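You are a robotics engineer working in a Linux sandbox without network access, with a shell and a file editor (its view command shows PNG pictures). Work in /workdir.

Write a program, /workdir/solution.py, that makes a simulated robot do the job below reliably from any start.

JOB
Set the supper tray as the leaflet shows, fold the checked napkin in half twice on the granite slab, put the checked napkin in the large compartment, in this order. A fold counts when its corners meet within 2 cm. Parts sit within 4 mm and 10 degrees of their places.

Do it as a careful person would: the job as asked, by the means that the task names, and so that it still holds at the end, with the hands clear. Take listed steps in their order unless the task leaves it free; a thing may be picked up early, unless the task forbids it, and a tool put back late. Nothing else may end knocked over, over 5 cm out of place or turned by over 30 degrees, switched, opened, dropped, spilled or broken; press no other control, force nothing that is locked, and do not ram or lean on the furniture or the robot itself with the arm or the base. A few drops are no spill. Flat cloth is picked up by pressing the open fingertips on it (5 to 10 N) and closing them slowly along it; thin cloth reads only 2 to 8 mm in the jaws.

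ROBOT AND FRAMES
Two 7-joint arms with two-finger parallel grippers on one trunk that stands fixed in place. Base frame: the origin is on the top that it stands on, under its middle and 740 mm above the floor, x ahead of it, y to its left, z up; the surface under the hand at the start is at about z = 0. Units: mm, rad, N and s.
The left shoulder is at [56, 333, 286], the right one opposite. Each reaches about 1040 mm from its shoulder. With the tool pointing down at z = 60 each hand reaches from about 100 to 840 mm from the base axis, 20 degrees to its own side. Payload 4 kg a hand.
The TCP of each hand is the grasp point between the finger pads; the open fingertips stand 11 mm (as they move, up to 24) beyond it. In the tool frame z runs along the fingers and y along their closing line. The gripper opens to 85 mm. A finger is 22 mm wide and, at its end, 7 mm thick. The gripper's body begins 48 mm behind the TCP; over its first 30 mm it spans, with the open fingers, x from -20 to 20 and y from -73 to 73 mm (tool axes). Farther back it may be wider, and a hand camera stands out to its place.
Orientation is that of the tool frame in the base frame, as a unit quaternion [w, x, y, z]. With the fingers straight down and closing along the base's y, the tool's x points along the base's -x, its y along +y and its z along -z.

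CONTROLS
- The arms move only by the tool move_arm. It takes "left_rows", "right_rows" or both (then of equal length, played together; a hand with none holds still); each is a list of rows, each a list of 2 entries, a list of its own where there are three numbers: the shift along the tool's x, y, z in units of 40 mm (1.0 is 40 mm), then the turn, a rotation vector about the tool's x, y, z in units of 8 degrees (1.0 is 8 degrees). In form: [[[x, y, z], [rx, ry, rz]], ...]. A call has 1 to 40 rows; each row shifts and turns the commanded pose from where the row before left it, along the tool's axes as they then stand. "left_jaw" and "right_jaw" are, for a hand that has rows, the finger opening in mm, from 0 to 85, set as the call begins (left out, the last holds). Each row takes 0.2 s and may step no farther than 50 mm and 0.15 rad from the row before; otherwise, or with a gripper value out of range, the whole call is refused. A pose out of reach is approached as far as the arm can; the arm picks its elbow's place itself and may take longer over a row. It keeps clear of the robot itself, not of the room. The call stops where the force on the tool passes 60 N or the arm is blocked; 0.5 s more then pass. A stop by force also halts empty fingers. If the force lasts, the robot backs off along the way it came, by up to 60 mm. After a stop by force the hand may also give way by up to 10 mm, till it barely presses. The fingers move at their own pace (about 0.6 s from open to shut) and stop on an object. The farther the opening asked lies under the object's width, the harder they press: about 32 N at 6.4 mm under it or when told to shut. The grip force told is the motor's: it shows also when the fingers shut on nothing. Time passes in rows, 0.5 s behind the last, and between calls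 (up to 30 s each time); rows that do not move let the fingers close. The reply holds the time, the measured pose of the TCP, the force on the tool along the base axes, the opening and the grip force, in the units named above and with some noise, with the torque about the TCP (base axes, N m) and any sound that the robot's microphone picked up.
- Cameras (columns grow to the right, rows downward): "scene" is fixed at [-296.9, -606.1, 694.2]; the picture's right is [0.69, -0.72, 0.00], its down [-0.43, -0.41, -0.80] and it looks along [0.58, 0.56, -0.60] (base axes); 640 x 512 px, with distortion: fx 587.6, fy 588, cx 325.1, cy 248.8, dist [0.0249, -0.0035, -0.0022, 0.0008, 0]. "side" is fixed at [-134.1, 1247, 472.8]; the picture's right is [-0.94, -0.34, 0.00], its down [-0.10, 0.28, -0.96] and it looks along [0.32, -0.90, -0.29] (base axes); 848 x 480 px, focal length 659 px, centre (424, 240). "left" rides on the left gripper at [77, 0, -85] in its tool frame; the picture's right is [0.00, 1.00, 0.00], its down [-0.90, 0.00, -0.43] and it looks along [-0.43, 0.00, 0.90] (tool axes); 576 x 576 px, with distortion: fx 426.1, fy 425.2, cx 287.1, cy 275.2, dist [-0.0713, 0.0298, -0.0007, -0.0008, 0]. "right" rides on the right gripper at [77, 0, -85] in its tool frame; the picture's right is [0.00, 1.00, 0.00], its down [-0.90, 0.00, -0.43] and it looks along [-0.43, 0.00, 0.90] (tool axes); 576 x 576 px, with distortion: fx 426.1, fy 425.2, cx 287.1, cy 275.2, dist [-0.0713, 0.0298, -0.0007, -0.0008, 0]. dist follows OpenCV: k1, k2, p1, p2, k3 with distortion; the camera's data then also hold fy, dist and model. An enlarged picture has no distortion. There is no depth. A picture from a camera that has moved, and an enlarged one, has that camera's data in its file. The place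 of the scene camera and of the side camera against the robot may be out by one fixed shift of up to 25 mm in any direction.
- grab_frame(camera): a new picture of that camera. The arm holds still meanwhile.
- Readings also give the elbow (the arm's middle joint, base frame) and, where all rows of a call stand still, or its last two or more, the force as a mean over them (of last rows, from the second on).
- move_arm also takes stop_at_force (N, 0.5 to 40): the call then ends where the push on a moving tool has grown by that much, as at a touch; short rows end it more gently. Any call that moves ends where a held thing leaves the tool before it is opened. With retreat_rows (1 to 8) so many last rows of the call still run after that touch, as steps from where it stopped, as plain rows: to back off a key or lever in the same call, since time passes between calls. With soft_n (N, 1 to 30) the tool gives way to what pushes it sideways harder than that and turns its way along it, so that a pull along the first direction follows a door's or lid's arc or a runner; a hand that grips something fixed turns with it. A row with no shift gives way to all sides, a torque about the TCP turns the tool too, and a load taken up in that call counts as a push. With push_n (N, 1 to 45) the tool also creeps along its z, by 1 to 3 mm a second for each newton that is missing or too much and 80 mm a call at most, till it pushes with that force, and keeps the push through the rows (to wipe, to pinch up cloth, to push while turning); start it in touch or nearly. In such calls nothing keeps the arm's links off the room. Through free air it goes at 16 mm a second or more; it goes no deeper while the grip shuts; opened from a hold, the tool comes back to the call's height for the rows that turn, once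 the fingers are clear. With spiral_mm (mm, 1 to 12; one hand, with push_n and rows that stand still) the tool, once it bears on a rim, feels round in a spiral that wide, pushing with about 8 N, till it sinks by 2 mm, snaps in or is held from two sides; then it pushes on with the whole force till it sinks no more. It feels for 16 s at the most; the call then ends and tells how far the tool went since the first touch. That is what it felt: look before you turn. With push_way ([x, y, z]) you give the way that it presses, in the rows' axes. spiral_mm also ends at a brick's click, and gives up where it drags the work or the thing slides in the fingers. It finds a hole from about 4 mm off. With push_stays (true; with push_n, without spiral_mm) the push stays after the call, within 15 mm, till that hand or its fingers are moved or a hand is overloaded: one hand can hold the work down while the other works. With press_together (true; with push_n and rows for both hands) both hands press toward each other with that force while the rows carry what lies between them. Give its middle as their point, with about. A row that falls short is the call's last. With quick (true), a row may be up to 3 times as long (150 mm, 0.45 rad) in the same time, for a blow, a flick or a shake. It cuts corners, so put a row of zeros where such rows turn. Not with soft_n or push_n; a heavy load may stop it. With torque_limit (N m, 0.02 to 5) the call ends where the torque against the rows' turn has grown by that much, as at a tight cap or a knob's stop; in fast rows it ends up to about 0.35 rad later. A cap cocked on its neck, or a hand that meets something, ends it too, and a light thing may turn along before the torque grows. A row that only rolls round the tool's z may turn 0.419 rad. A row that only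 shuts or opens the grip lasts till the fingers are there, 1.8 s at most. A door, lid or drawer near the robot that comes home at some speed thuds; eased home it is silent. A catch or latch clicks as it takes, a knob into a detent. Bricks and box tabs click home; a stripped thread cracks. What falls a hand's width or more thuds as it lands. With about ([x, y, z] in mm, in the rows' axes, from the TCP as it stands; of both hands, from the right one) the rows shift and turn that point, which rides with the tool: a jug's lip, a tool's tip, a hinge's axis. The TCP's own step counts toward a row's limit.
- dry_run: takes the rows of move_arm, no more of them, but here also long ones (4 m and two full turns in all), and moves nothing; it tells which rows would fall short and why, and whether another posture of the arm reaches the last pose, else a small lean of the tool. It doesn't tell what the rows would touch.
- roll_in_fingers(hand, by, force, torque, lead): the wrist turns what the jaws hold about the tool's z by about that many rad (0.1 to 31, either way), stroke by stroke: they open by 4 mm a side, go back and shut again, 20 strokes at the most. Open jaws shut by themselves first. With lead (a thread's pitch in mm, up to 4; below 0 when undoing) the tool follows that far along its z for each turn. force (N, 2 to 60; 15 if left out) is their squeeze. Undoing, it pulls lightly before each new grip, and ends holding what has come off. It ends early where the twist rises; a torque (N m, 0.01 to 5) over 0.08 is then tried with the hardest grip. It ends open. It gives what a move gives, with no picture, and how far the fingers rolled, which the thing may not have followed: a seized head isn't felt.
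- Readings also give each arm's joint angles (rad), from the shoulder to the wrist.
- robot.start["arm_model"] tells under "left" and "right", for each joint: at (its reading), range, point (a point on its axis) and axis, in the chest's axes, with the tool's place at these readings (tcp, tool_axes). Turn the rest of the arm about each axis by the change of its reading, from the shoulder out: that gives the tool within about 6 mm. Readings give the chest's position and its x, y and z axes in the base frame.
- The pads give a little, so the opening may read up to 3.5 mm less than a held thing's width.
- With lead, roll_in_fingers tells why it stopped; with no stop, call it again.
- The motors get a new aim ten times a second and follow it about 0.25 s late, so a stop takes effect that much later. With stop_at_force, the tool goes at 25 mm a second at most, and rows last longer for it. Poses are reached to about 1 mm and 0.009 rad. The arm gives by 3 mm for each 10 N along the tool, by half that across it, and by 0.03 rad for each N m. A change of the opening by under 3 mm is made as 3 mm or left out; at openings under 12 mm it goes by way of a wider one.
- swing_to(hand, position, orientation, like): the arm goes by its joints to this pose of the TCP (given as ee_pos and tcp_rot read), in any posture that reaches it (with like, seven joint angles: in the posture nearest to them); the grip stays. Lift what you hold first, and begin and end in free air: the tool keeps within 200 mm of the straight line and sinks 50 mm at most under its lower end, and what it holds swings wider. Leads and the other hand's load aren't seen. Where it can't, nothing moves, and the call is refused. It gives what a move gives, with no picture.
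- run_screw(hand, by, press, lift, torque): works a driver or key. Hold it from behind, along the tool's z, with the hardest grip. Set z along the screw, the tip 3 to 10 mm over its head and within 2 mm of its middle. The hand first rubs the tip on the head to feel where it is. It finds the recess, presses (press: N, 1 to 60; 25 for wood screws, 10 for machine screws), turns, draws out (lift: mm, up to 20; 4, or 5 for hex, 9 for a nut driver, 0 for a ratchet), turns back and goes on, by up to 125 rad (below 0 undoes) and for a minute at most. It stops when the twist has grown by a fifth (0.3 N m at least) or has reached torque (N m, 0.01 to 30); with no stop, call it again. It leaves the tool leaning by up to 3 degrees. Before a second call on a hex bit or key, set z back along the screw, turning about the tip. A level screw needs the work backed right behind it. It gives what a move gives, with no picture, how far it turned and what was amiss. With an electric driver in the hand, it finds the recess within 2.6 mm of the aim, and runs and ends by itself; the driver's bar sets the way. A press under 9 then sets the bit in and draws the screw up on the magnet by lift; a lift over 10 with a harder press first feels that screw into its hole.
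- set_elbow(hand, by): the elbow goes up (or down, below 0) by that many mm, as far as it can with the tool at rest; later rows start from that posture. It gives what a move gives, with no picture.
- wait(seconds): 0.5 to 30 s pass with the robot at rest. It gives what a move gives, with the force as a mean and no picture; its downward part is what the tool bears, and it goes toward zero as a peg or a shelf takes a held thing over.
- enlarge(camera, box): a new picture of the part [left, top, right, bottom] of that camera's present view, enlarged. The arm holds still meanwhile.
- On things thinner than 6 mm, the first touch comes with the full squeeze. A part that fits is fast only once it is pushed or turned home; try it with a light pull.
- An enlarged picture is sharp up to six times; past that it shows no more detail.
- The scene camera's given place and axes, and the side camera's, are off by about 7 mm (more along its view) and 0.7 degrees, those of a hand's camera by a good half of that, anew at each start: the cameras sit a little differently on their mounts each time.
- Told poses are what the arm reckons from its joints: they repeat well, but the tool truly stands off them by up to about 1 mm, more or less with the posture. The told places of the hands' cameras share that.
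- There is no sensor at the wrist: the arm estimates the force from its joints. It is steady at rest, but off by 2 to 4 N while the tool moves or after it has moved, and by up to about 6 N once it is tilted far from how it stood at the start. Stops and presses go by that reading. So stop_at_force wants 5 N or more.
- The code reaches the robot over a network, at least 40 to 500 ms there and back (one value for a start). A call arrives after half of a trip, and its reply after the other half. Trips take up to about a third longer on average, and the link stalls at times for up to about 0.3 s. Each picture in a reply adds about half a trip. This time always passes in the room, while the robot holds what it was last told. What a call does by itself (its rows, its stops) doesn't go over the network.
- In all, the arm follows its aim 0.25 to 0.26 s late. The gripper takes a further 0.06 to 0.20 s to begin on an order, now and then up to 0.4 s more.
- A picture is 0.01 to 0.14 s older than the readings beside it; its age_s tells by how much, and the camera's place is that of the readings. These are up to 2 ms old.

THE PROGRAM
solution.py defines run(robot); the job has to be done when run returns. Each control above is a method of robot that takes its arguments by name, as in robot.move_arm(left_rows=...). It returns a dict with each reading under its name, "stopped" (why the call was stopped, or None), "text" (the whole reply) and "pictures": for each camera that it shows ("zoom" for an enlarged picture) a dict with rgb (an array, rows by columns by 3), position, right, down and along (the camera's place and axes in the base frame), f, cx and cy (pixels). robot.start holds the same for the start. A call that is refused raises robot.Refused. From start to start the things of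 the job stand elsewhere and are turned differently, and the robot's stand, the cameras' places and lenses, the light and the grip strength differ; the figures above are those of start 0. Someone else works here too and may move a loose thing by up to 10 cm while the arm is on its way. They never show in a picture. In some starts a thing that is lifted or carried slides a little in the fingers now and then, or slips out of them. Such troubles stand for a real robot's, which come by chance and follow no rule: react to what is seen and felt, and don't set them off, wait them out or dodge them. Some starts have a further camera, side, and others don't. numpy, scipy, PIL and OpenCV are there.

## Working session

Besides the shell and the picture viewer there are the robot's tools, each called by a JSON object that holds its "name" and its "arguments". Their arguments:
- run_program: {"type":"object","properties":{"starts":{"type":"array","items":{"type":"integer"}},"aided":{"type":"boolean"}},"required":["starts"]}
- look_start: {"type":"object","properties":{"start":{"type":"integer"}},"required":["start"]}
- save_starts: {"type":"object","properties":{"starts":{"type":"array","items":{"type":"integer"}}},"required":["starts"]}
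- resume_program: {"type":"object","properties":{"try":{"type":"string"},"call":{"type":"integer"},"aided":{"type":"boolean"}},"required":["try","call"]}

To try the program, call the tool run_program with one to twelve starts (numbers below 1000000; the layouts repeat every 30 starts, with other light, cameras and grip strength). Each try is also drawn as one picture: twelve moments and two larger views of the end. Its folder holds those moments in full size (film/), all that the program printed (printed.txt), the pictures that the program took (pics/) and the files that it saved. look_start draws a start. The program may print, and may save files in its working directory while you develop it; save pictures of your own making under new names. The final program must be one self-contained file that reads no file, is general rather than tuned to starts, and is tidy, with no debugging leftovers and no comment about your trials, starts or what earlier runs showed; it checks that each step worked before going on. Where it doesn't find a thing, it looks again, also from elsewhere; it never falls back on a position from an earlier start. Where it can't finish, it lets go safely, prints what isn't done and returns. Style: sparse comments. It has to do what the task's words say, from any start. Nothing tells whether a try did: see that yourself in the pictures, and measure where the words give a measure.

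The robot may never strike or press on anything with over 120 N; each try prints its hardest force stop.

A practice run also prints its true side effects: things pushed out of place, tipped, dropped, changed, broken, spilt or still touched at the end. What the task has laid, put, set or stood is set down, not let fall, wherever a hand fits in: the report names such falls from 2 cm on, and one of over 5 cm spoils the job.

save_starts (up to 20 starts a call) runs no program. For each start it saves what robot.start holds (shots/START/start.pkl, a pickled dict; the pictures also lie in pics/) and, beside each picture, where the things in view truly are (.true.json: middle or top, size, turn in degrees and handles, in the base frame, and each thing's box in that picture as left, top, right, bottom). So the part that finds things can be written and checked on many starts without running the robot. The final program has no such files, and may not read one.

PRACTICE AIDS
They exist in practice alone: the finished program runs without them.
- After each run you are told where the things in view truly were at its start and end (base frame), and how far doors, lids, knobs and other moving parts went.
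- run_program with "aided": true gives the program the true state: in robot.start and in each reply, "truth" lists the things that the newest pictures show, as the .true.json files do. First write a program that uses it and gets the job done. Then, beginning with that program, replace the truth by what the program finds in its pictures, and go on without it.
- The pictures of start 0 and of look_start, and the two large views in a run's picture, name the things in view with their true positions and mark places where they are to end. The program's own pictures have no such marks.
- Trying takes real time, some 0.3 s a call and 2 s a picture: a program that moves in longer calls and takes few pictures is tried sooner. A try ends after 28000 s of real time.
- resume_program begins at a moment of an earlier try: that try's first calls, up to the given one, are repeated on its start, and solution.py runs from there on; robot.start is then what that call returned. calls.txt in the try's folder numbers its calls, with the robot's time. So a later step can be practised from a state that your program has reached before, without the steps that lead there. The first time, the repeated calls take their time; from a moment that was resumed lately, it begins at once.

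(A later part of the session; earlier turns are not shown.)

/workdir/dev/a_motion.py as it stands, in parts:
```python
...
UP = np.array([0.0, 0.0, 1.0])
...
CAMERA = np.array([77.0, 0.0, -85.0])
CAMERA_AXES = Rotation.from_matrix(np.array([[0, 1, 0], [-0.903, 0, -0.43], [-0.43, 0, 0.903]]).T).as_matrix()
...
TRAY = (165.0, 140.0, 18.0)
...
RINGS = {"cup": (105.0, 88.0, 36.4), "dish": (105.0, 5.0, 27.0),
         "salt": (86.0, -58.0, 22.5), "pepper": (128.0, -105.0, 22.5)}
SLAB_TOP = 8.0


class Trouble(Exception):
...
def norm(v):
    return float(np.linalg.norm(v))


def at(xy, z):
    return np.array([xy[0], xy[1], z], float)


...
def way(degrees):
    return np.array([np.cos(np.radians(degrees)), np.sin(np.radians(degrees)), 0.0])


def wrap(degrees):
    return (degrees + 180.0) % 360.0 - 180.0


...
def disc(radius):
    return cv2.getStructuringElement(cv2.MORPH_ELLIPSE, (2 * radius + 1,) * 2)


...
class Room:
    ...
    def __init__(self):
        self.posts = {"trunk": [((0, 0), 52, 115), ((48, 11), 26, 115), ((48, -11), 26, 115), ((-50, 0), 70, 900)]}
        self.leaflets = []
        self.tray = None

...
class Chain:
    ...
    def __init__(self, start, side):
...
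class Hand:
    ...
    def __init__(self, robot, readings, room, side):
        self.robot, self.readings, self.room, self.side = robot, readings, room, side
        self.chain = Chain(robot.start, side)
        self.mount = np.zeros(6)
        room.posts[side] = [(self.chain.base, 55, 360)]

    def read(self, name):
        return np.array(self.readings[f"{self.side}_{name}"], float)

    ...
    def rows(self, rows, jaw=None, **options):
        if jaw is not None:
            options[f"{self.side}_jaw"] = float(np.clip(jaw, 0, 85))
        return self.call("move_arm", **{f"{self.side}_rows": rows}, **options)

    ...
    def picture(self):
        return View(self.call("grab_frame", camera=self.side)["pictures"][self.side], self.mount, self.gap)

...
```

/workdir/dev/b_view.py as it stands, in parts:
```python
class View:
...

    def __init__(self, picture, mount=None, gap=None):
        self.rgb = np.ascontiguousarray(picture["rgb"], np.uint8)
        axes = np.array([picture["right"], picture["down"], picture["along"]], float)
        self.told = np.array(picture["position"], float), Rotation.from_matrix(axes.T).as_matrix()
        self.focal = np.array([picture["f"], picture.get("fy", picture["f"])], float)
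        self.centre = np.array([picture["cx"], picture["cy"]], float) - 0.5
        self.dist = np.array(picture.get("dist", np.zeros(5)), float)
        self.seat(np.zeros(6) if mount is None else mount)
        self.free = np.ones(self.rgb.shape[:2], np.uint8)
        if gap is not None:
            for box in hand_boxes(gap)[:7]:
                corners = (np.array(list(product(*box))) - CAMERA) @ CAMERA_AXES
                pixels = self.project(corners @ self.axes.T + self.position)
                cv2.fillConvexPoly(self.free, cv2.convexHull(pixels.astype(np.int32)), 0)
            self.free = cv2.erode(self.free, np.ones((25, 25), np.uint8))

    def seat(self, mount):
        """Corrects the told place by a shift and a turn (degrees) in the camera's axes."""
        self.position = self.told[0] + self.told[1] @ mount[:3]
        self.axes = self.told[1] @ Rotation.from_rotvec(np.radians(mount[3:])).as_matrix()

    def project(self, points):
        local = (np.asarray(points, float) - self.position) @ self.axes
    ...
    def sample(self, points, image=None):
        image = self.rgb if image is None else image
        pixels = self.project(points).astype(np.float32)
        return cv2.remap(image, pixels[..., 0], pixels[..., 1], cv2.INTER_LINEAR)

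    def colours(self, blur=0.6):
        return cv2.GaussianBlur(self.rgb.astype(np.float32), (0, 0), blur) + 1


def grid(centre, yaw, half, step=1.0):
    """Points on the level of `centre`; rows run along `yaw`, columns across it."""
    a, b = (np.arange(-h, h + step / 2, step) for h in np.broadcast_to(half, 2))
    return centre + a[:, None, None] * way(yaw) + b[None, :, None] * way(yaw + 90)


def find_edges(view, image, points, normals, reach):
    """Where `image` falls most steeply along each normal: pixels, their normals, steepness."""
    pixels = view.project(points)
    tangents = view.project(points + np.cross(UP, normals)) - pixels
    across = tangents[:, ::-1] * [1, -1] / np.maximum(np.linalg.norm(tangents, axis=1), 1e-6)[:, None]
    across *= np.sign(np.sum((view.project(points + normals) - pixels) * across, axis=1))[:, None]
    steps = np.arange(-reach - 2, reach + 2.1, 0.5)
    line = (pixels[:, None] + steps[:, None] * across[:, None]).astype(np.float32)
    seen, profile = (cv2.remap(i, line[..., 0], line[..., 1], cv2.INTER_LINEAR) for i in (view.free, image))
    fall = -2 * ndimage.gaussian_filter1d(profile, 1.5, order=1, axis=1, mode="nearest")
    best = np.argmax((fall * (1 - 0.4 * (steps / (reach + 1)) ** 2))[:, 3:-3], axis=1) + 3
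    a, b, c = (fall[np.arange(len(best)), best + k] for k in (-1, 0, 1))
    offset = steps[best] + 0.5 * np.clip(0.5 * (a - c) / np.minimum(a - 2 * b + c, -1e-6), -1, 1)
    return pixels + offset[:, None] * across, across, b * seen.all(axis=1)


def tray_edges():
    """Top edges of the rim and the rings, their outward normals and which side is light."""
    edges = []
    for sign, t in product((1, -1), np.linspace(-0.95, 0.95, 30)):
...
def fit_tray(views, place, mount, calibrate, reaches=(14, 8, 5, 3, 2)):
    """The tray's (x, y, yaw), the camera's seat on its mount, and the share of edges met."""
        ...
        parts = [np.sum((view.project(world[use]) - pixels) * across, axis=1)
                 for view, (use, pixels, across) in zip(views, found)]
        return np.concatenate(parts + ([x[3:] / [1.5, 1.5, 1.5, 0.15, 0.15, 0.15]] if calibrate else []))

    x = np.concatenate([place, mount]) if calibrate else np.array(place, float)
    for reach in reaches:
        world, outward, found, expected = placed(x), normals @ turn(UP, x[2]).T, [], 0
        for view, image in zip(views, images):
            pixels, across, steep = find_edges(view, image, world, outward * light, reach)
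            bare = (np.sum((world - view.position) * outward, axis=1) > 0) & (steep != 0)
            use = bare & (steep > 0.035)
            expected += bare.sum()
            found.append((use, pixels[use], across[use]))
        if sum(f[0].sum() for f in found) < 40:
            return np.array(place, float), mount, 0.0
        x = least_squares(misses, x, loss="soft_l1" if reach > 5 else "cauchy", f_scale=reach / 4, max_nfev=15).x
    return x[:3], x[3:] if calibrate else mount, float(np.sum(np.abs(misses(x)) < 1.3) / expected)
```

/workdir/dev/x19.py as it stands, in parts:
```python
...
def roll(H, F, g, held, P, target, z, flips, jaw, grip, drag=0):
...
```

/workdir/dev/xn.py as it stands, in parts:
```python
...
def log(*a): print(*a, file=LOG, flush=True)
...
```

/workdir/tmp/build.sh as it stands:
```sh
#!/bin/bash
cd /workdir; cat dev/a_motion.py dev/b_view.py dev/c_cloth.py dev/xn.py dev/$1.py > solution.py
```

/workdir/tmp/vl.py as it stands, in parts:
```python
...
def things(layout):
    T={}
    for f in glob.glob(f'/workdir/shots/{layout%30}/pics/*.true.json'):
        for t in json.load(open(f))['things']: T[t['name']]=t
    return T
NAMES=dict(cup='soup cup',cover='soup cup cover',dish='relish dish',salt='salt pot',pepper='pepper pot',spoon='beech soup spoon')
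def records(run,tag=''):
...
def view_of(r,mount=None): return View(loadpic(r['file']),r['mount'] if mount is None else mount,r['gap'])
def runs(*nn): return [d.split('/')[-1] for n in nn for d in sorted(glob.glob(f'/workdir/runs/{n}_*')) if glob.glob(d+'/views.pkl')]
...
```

View /workdir/tmp/m1.png

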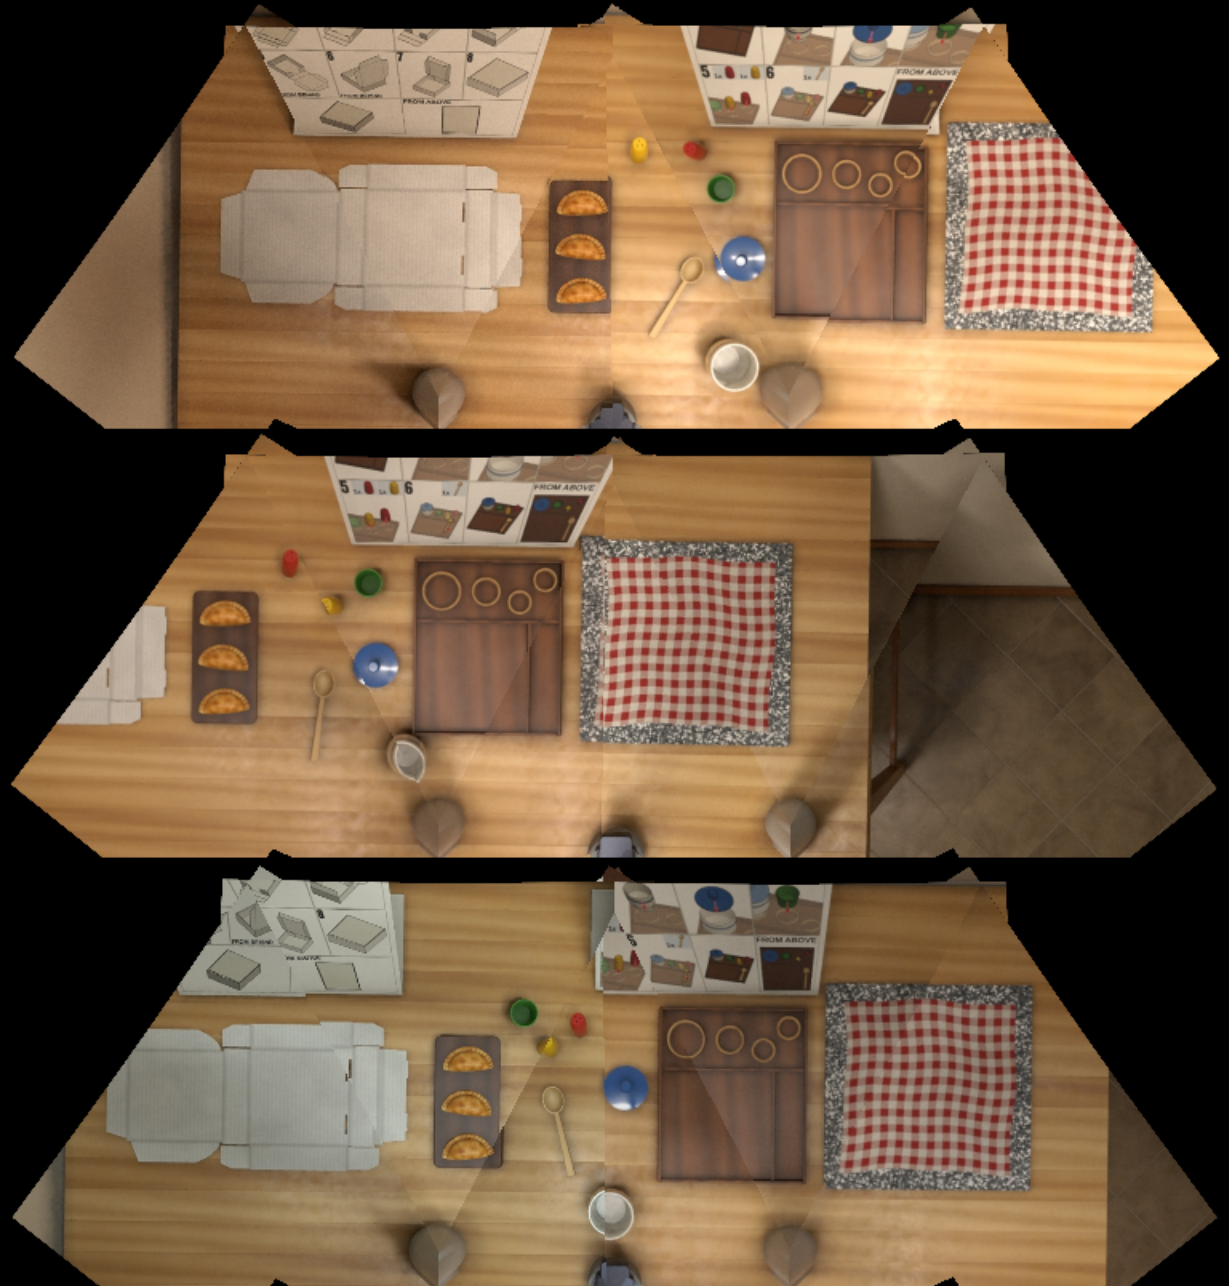

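```bash
cd /workdir; cat > tmp/t15.py <<'E'
exec(open('/workdir/tmp/vl.py').read())
run=sys.argv[1]; rows=[]
for tag in ('hover','over','after'):
    R={r['tag']:r for r in records(run,tag)}
    rows.append(np.hstack([cv2.resize(cv2.imread(R[tag+' '+n]['file']),(300,300),interpolation=cv2.INTER_AREA) for n in NAMES]))
cv2.imwrite('tmp/m1.png',np.vstack(rows))
E
python3 tmp/t15.py 025_start5443
```

```text
(no output)
```

View /workdir/tmp/m1.png

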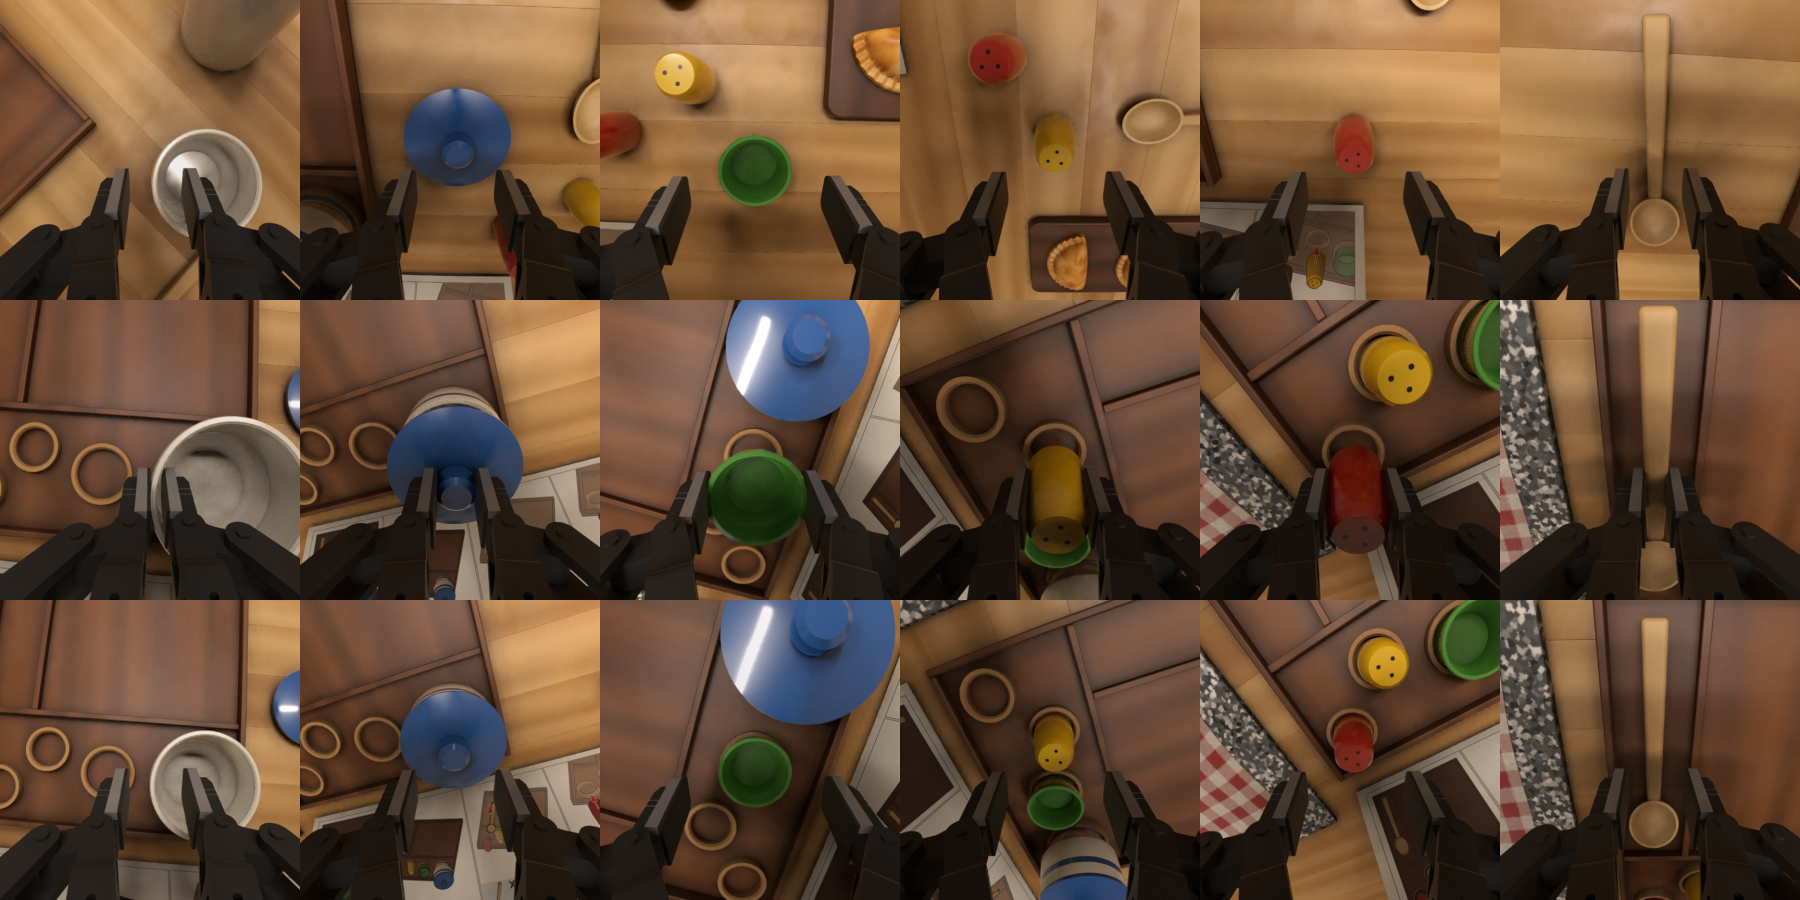

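```bash
cd /workdir; cp dev/b_view.py old/b_view_v1.py; python3 - <<'E'
s=open('dev/b_view.py').read()
s=s.replace('''    def __init__(self, picture, mount=None, gap=None):''','''    def __init__(self, picture, mount=None, gap=None, wood=None):
        self.wood = wood''')
s=s.replace('''                corners = (np.array(list(product(*box))) - CAMERA) @ CAMERA_AXES
                pixels = self.project(corners @ self.axes.T + self.position)
                cv2.fillConvexPoly(self.free, cv2.convexHull(pixels.astype(np.int32)), 0)
            self.free = cv2.erode(self.free, np.ones((25, 25), np.uint8))
''','''                corners = (np.array(list(product(*box))) - CAMERA) @ CAMERA_AXES
                self.hide(corners @ self.told[1].T + self.told[0], 9)
        self.free = cv2.erode(self.free, disc(1), borderValue=0)

    def hide(self, points, margin=4):
        """Leaves out what a convex body covers."""
        if ((points - self.position) @ self.axes[:, 2]).min() > 5:
            hull = cv2.convexHull(self.project(points).astype(np.int32))
            cv2.fillConvexPoly(self.free, hull, 0)
            cv2.polylines(self.free, [hull], True, 0, 2 * margin)
''')
s=s.replace('''        return cv2.GaussianBlur(self.rgb.astype(np.float32), (0, 0), blur) + 1
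''','''        return cv2.GaussianBlur(self.rgb.astype(np.float32), (0, 0), blur) + 1

    def balanced(self, blur=0.6):
        """The colours as shares of the table's."""
        return self.colours(blur) / self.wood

    def across(self, points, normals, axis=UP):
        """The pixels of edges that lie square to `axis`, and their normals in the picture."""
        pixels = self.project(points)
        tangents = self.project(points + np.cross(axis, normals)) - pixels
        across = tangents[:, ::-1] * [1, -1] / np.maximum(np.linalg.norm(tangents, axis=1), 1e-6)[:, None]
        return pixels, across * np.sign(np.sum((self.project(points + normals) - pixels) * across, axis=1))[:, None]


def hues(rgb):
    """Red against green and green against blue."""
    return np.log(rgb[..., 0] / rgb[..., 1]), np.log(rgb[..., 1] / rgb[..., 2])


def wood_colour(views):
    """The commonest warm colour, which is the table's."""
    rgb = np.vstack([view.colours(1.5)[view.free > 0][::7] for view in views])
    a, b = hues(rgb)
    near = (a > 0.1) & (a < 0.6) & (b > 0.33) & (b < 1.0) & (rgb[:, 1] > 0.5 * np.percentile(rgb[:, 1], 80))
    for _ in range(4):
        near = (np.hypot(a - np.median(a[near]), b - np.median(b[near])) < 0.12) & (rgb[:, 1] > 45)
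    return np.median(rgb[near], axis=0)
''')
s=s.replace('''def find_edges(view, image, points, normals, reach):
    """Where `image` falls most steeply along each normal: pixels, their normals, steepness."""
    pixels = view.project(points)
    tangents = view.project(points + np.cross(UP, normals)) - pixels
    across = tangents[:, ::-1] * [1, -1] / np.maximum(np.linalg.norm(tangents, axis=1), 1e-6)[:, None]
    across *= np.sign(np.sum((view.project(points + normals) - pixels) * across, axis=1))[:, None]
    steps''','''def find_edges(view, image, pixels, across, reach):
    """Where `image` falls most steeply along each normal, and how steeply (0 where it is hidden)."""
    steps''')
s=s.replace("return pixels + offset[:, None] * across, across, b * seen.all(axis=1)","rows = np.arange(len(best))\n    return pixels + offset[:, None] * across, b * seen[rows, best] * seen[:, len(steps) // 2]")
s=s.replace("    a, b, c = (fall[np.arange(len(best)), best + k] for k in (-1, 0, 1))\n","    rows = np.arange(len(best))\n    a, b, c = (fall[rows, best + k] for k in (-1, 0, 1))\n").replace("    rows = np.arange(len(best))\n    return pixels","    return pixels")
s=s.replace("            pixels, across, steep = find_edges(view, image, world, outward * light, reach)\n","            pixels, across = view.across(world, outward * light)\n            pixels, steep = find_edges(view, image, pixels, across, reach)\n")
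s+='''

def mosaic(views, points):
    """The table seen from above, each spot from the nearest view; NaN where none shows it."""
    nearest, plan = np.full(points.shape[:2], np.inf), np.full(points.shape, np.nan, np.float32)
    for view in views:
        distance = np.where(view.sample(points, view.free) > 0, np.linalg.norm(points - view.position, axis=-1), np.inf)
        plan[distance < nearest] = view.sample(points, view.balanced(1.0))[distance < nearest]
        nearest = np.minimum(nearest, distance)
    return plan


def peaks(score, count, apart):
    """Indices of the highest local maxima."""
    tops = np.argwhere((score >= ndimage.maximum_filter(score, apart)) & (score > 0))
    return [tuple(i) for i in tops[np.argsort(-score[tuple(tops.T)])[:count]]]


def spot_tray(views):
    """Guesses (x, y, yaw) at the tray: a dark oblong with four light rings."""
    points = grid(at((400, 0), TRAY[2]), 0, (520, 1200), 4)
    dark = np.log(np.nan_to_num(mosaic(views, points)[..., 1], nan=0.8))
    found = []
    for yaw in range(0, 360, 5):
        local = grid(np.zeros(3), -yaw, 236, 4)
        beyond = np.max(np.abs(local[..., :2]) - TRAY[:2], axis=-1)
        rings = np.min([np.abs(np.hypot(local[..., 0] - x, local[..., 1] - y) - r + 2) for x, y, r in RINGS.values()], 0)
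        groups = ((beyond > 0) & (beyond < 16), 1), ((beyond < 0) & (beyond > -16), -1), (rings < 4, 1.5), \\
            ((beyond < 0) & (rings > 8) & (rings < 16), -1.5)
        score = cv2.filter2D(dark, -1, sum(mask * weight / mask.sum() for mask, weight in groups))
        found += [(score[i], np.array([*points[i][:2], wrap(yaw)])) for i in peaks(score, 1, 3)]
    return [place for _, place in sorted(found, key=lambda f: -f[0])[:3]]


def spot_leaflets(views, tray):
    """The feet of the leaflets that stand behind the tray: middle, the way they face from, half width."""
    found = []
    for yaw in tray[2] + np.arange(-8, 9, 2):
        points = grid(at(tray, 4) + 260 * way(yaw), yaw, (110, 1100), 2)
        rgb = np.nan_to_num(mosaic(views, points), nan=1.0)
        a, b = hues(rgb)
        paper = np.clip(-b / 0.25, 0, 1) * (a < -0.05) * (rgb[..., 1] > 0.4)
        rise = ndimage.uniform_filter(paper, (3, LEAFLET + 1), mode="constant")
        score = np.vstack([np.zeros((2, rise.shape[1])), rise[4:] - rise[:-4], np.zeros((2, rise.shape[1]))])
        found += [(score[i], at(points[i], 0), yaw) for i in peaks(score, 2, (200, LEAFLET))]
    leaflets = []
    for score, foot, yaw in sorted(found, key=lambda f: -f[0]):
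        if score > 0.45 and all(norm(foot - other[0]) > 2 * LEAFLET for other in leaflets):
            leaflets.append((foot, yaw, LEAFLET + 6))
    return leaflets
'''
open('dev/b_view.py','w').write(s)
s=open('dev/a_motion.py').read()
s=s.replace("SLAB_TOP = 8.0\n","SLAB_TOP = 8.0\nLEAFLET = 210  # half its width\n")
s=s.replace("self.mount, self.gap)","self.mount, self.gap, self.wood)").replace("        self.mount = np.zeros(6)\n","        self.mount, self.wood = np.zeros(6), None\n")
open('dev/a_motion.py','w').write(s)
E
cat >> tmp/vl.py <<'E'
def woods(run):
    S=records(run,'survey'); return {s:wood_colour([view_of(r) for r in S if r['side']==s]) for s in {r['side'] for r in S}}
def views_of(run,tag,W=None):
    W=W or woods(run); out=[]
    for r in records(run,tag): v=view_of(r); v.wood=W[r['side']]; v.rec=r; out.append(v)
    return out
E
cat > tmp/t16.py <<'E'
exec(open('/workdir/tmp/vl.py').read())
for run in runs('025')+['024_start5402']:
    W=woods(run); V=views_of(run,'survey',W); T=things(int(run[-4:])); tr=np.array(T['granite slab']['top'])+[-14,370,0]; t=time.time()
    G=spot_tray(V); t1=time.time(); P,_,q=fit_tray([v for v in V if norm((v.position-at(G[0],0))[:2])<330] or V,G[0],np.zeros(6),False); t2=time.time()
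    L=spot_leaflets(V,P); lf=np.array(T['leaflet']['centre'])-[96,-2,0]
    print(run[-4:],W['left'],W['right'],[g-[tr[0],tr[1],-1] for g in G[:2]],P-[tr[0],tr[1],-1],'%.2f'%q,[((l[0]-lf)[:2],round(l[1])) for l in L],'%.1f %.1f %.1f'%(t1-t,t2-t1,time.time()-t2))
E
python3 tmp/t16.py | sed 's/array//g; s/np.float64//g; s/  */ /g'
```

```text
5430 [215.8 162.5 101.4] [127.4 98.5 69. ] [([ -17., -858., 1.]), ([ 7., 6., -4.])] [ -17.6 -856.4 0. ] 0.22 [(([ 12.3, 100. ]), -1), (([ -11.9, -387.7]), -1)] 1.3 0.0 1.7
5431 [178.8 124.4 71.2] [213.7 159.2 100.1] [([11., -4., 1.]), ([11., 4., -4.])] [12.2 -2.2 -0.1] 0.51 [(([ -4.8, 778.6]), -1), (([12.2, 0.1]), -1)] 1.3 0.1 1.7
5433 [171. 128.5 76.1] [196.2 150.8 93.3] [([-1., 3., 1.]), ([ -1., 7., -179.])] [ 1.3 6. -0. ] 0.58 [(([ -4.9, 779.8]), -1), (([-1. , -0.4]), -1), (([ -3.3, -430.2]), 5)] 1.3 0.1 1.6
5434 [148.5 119.1 76.2] [161.3 124.6 80.1] [([-1., -1., 1.]), ([ 11., -153., -104.])] [-2.5 1.5 0.5] 0.61 [(([ -3.2, -11.1]), 0), (([ -4.3, 784.9]), 0)] 1.3 0.1 1.8
5436 [146.8 104.3 59.6] [157.2 120.4 74.4] [([-1., 0., 1.]), ([-1., 8., -4.])] [-0.1 2.1 0.3] 0.94 [(([-0.5, 1.8]), -1), (([ 0.8, 781.8]), -1)] 1.3 0.0 1.7
5437 [172.1 127.7 80.7] [103.8 83.2 59.7] [([-4., 0., 1.]), ([ 0., 0., -179.])] [-1.3 0.9 0.2] 0.77 [(([-2.5, 0.1]), -1), (([ -26.3, -435.9]), -3)] 1.3 0.1 1.7
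5440 [194.3 146.9 93.5] [119.5 95.2 68.7] [([-5., -1., 1.]), ([ -21., -417., 76.])] [-0.4 2.6 0.1] 0.59 [(([-4.7, 1.5]), -1)] 1.3 0.1 1.7
5441 [226.8 173.5 107.7] [115.7 90.4 63.1] [([-1., 2., 1.]), ([ 7., 14., -4.])] [ 2.6 4.6 -0.1] 0.53 [(([-3.4, 9. ]), -1)] 1.3 0.1 1.8
5443 [170.1 125.1 77.7] [144.6 108.3 74.8] [([-4., -1., 1.]), ([ 0., 7., -4.])] [-0.5 -4. 0.7] 0.63 [(([-2.2, -0.9]), 0), (([ -15.7, -449.1]), 4)] 1.3 0.1 1.7
5444 [157.6 118.2 71. ] [184.9 139.8 89.8] [([-5., 4., 1.]), ([ -1., 4., -179.])] [1. 6.8 0.6] 0.62 [(([ 1. , 777.7]), 0), (([-5.7, 5.7]), 0)] 1.3 0.1 1.7
5451 [182.5 138.3 86.5] [152.1 114.8 75.5] [([-1., 2., 1.]), ([-1., 10., -4.])] [-0.5 1.7 0.3] 0.64 [(([-3. , -0.6]), -1)] 1.2 0.1 1.8
5453 [155.7 115. 72.8] [169.6 131.7 86.7] [([3., 1., 1.]), ([ 3., 9., -4.])] [2.2 1.7 0.2] 0.63 [(([1.9, 1.2]), -1), (([ -4.5, 729.4]), -1)] 1.2 0.1 1.6
5402 [167. 130.9 81.7] [91.6 71.5 51.6] [([-5., -1., 1.]), ([-5., 7., -4.])] [-3.4 -0.6 0.4] 0.66 [(([-3.9, 1.3]), -1), (([ -9.3, 779.4]), -1)] 1.3 0.1 1.8
```

```bash
cd /workdir; python3 - <<'E'
s=open('dev/b_view.py').read()
a=s.index('def spot_tray'); b=s.index('def spot_leaflets')
s=s[:a]+'''def spot_tray(views):
    """Guesses (x, y, yaw) at the tray, the best first: a dark oblong with four light rings."""
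    points = grid(at((400, 0), TRAY[2]), 0, (519, 1200), 3)
    light = np.log(np.clip(np.nan_to_num(mosaic(views, points)[..., 1], nan=0.7), 0.25, 1.0))
    found = []
    for yaw in range(0, 360, 4):
        local = grid(np.zeros(3), -yaw, 237, 3)
        beyond = np.max(np.abs(local[..., :2]) - TRAY[:2], axis=-1)
        rings = np.min([np.abs(np.hypot(local[..., 0] - x, local[..., 1] - y) - r + 2) for x, y, r in RINGS.values()], 0)
        pairs = (np.abs(beyond - 10) < 8, np.abs(beyond + 10) < 8), (rings < 4, (np.abs(rings - 10) < 4) & (beyond < 0))
        rim, ring = (cv2.filter2D(light, -1, a / a.sum() - b / b.sum()) for a, b in pairs)
        score = np.minimum(rim, 3 * ring) + ring
        found += [(score[i], np.array([*points[i][:2], wrap(yaw)])) for i in peaks(score, 2, 40)]
    return [place for _, place in sorted(found, key=lambda f: -f[0])[:6]]


'''+s[b:]
s=s.replace('''        rise = ndimage.uniform_filter(paper, (3, LEAFLET + 1), mode="constant")
        score = np.vstack([np.zeros((2, rise.shape[1])), rise[4:] - rise[:-4], np.zeros((2, rise.shape[1]))])
''','''        behind, before = (np.roll(ndimage.uniform_filter(m, (3, LEAFLET + 1), mode="constant"), k, axis=0)
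                          for m, k in ((paper, -2), (1.0 * (np.hypot(a, b) < 0.2), 2)))
        score = (behind * before)[:-2] * (np.arange(len(paper) - 2) > 1)[:, None]
''').replace("if score > 0.45 and","if score > 0.4 and")
open('dev/b_view.py','w').write(s)
s=open('tmp/t16.py').read()
s=s.replace("W['left'],W['right'],","")
open('tmp/t16.py','w').write(s)
E
python3 tmp/t16.py | sed 's/array//g; s/np.float64//g; s/  */ /g'
```

```text
5430 [([ 7., 8., -3.]), ([10., -1., 1.])] [9.1 0.9 1. ] 0.27 [(([7.9, 2.4]), -2)] 3.5 0.1 1.5
5431 [([10., -5., 1.]), ([10., 1., -3.])] [12.2 -2.2 -0.1] 0.52 [(([ -4.7, 778.6]), -1), (([12.2, 2.1]), -1)] 3.4 0.1 1.3
5433 [([1., 4., 1.]), ([ 1., 10., -3.])] [ 1.3 6. -0. ] 0.58 [(([ -2.9, 779.7]), -1), (([-1. , -0.4]), -1)] 3.3 0.1 1.5
5434 [([-2., 1., 1.]), ([-2., 7., -3.])] [-2.5 1.5 0.5] 0.61 [(([ -3.3, -15.1]), 0), (([ -4.4, 784.9]), 0)] 3.5 0.1 1.4
5436 [([-2., 1., 1.]), ([ 1., 7., -3.])] [-0.1 2.1 0.3] 0.94 [(([-0.5, 1.8]), -1), (([ 0.8, 781.8]), -1)] 3.5 0.1 1.4
5437 [([-1., 1., 1.]), ([-1., 7., -3.])] [-1.3 0.9 0.2] 0.77 [(([-2.5, 0.1]), -1)] 3.7 0.1 1.5
5440 [([-5., 0., 1.]), ([-5., 6., -3.])] [-0.4 2.6 0.1] 0.59 [(([-2.7, 1.5]), -1)] 3.5 0.1 1.5
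5441 [([-2., 5., 1.]), ([ 4., 11., -3.])] [ 2.6 4.6 -0.1] 0.53 [(([-2.9, 35. ]), -1)] 3.6 0.1 1.5
5443 [([-4., -3., 1.]), ([-1., 6., -3.])] [-0.5 -4. 0.7] 0.63 [(([-2.2, 1.1]), 0)] 3.7 0.1 1.6
5444 [([-5., 4., 1.]), ([-5., 10., -3.])] [1. 6.8 0.6] 0.62 [(([ 1. , 777.7]), 0), (([-5.7, 5.7]), 0)] 3.5 0.1 1.5
5451 [([-2., 2., 1.]), ([ 1., 8., -3.])] [-0.5 1.7 0.3] 0.64 [(([-3. , -0.6]), -1)] 3.6 0.1 1.6
5453 [([4., 0., 1.]), ([ 1., 6., -3.])] [2.2 1.7 0.2] 0.62 [(([ 3.8, -2.8]), -1), (([ -4.5, 729.4]), -1)] 3.9 0.1 1.4
5402 [([-5., 0., 1.]), ([-5., 6., -3.])] [-3.4 -0.6 0.4] 0.66 [(([ -9.3, 779.4]), -1), (([-3.9, 1.3]), -1), (([ 249. , -888.3]), 7)] 3.6 0.1 1.5
```

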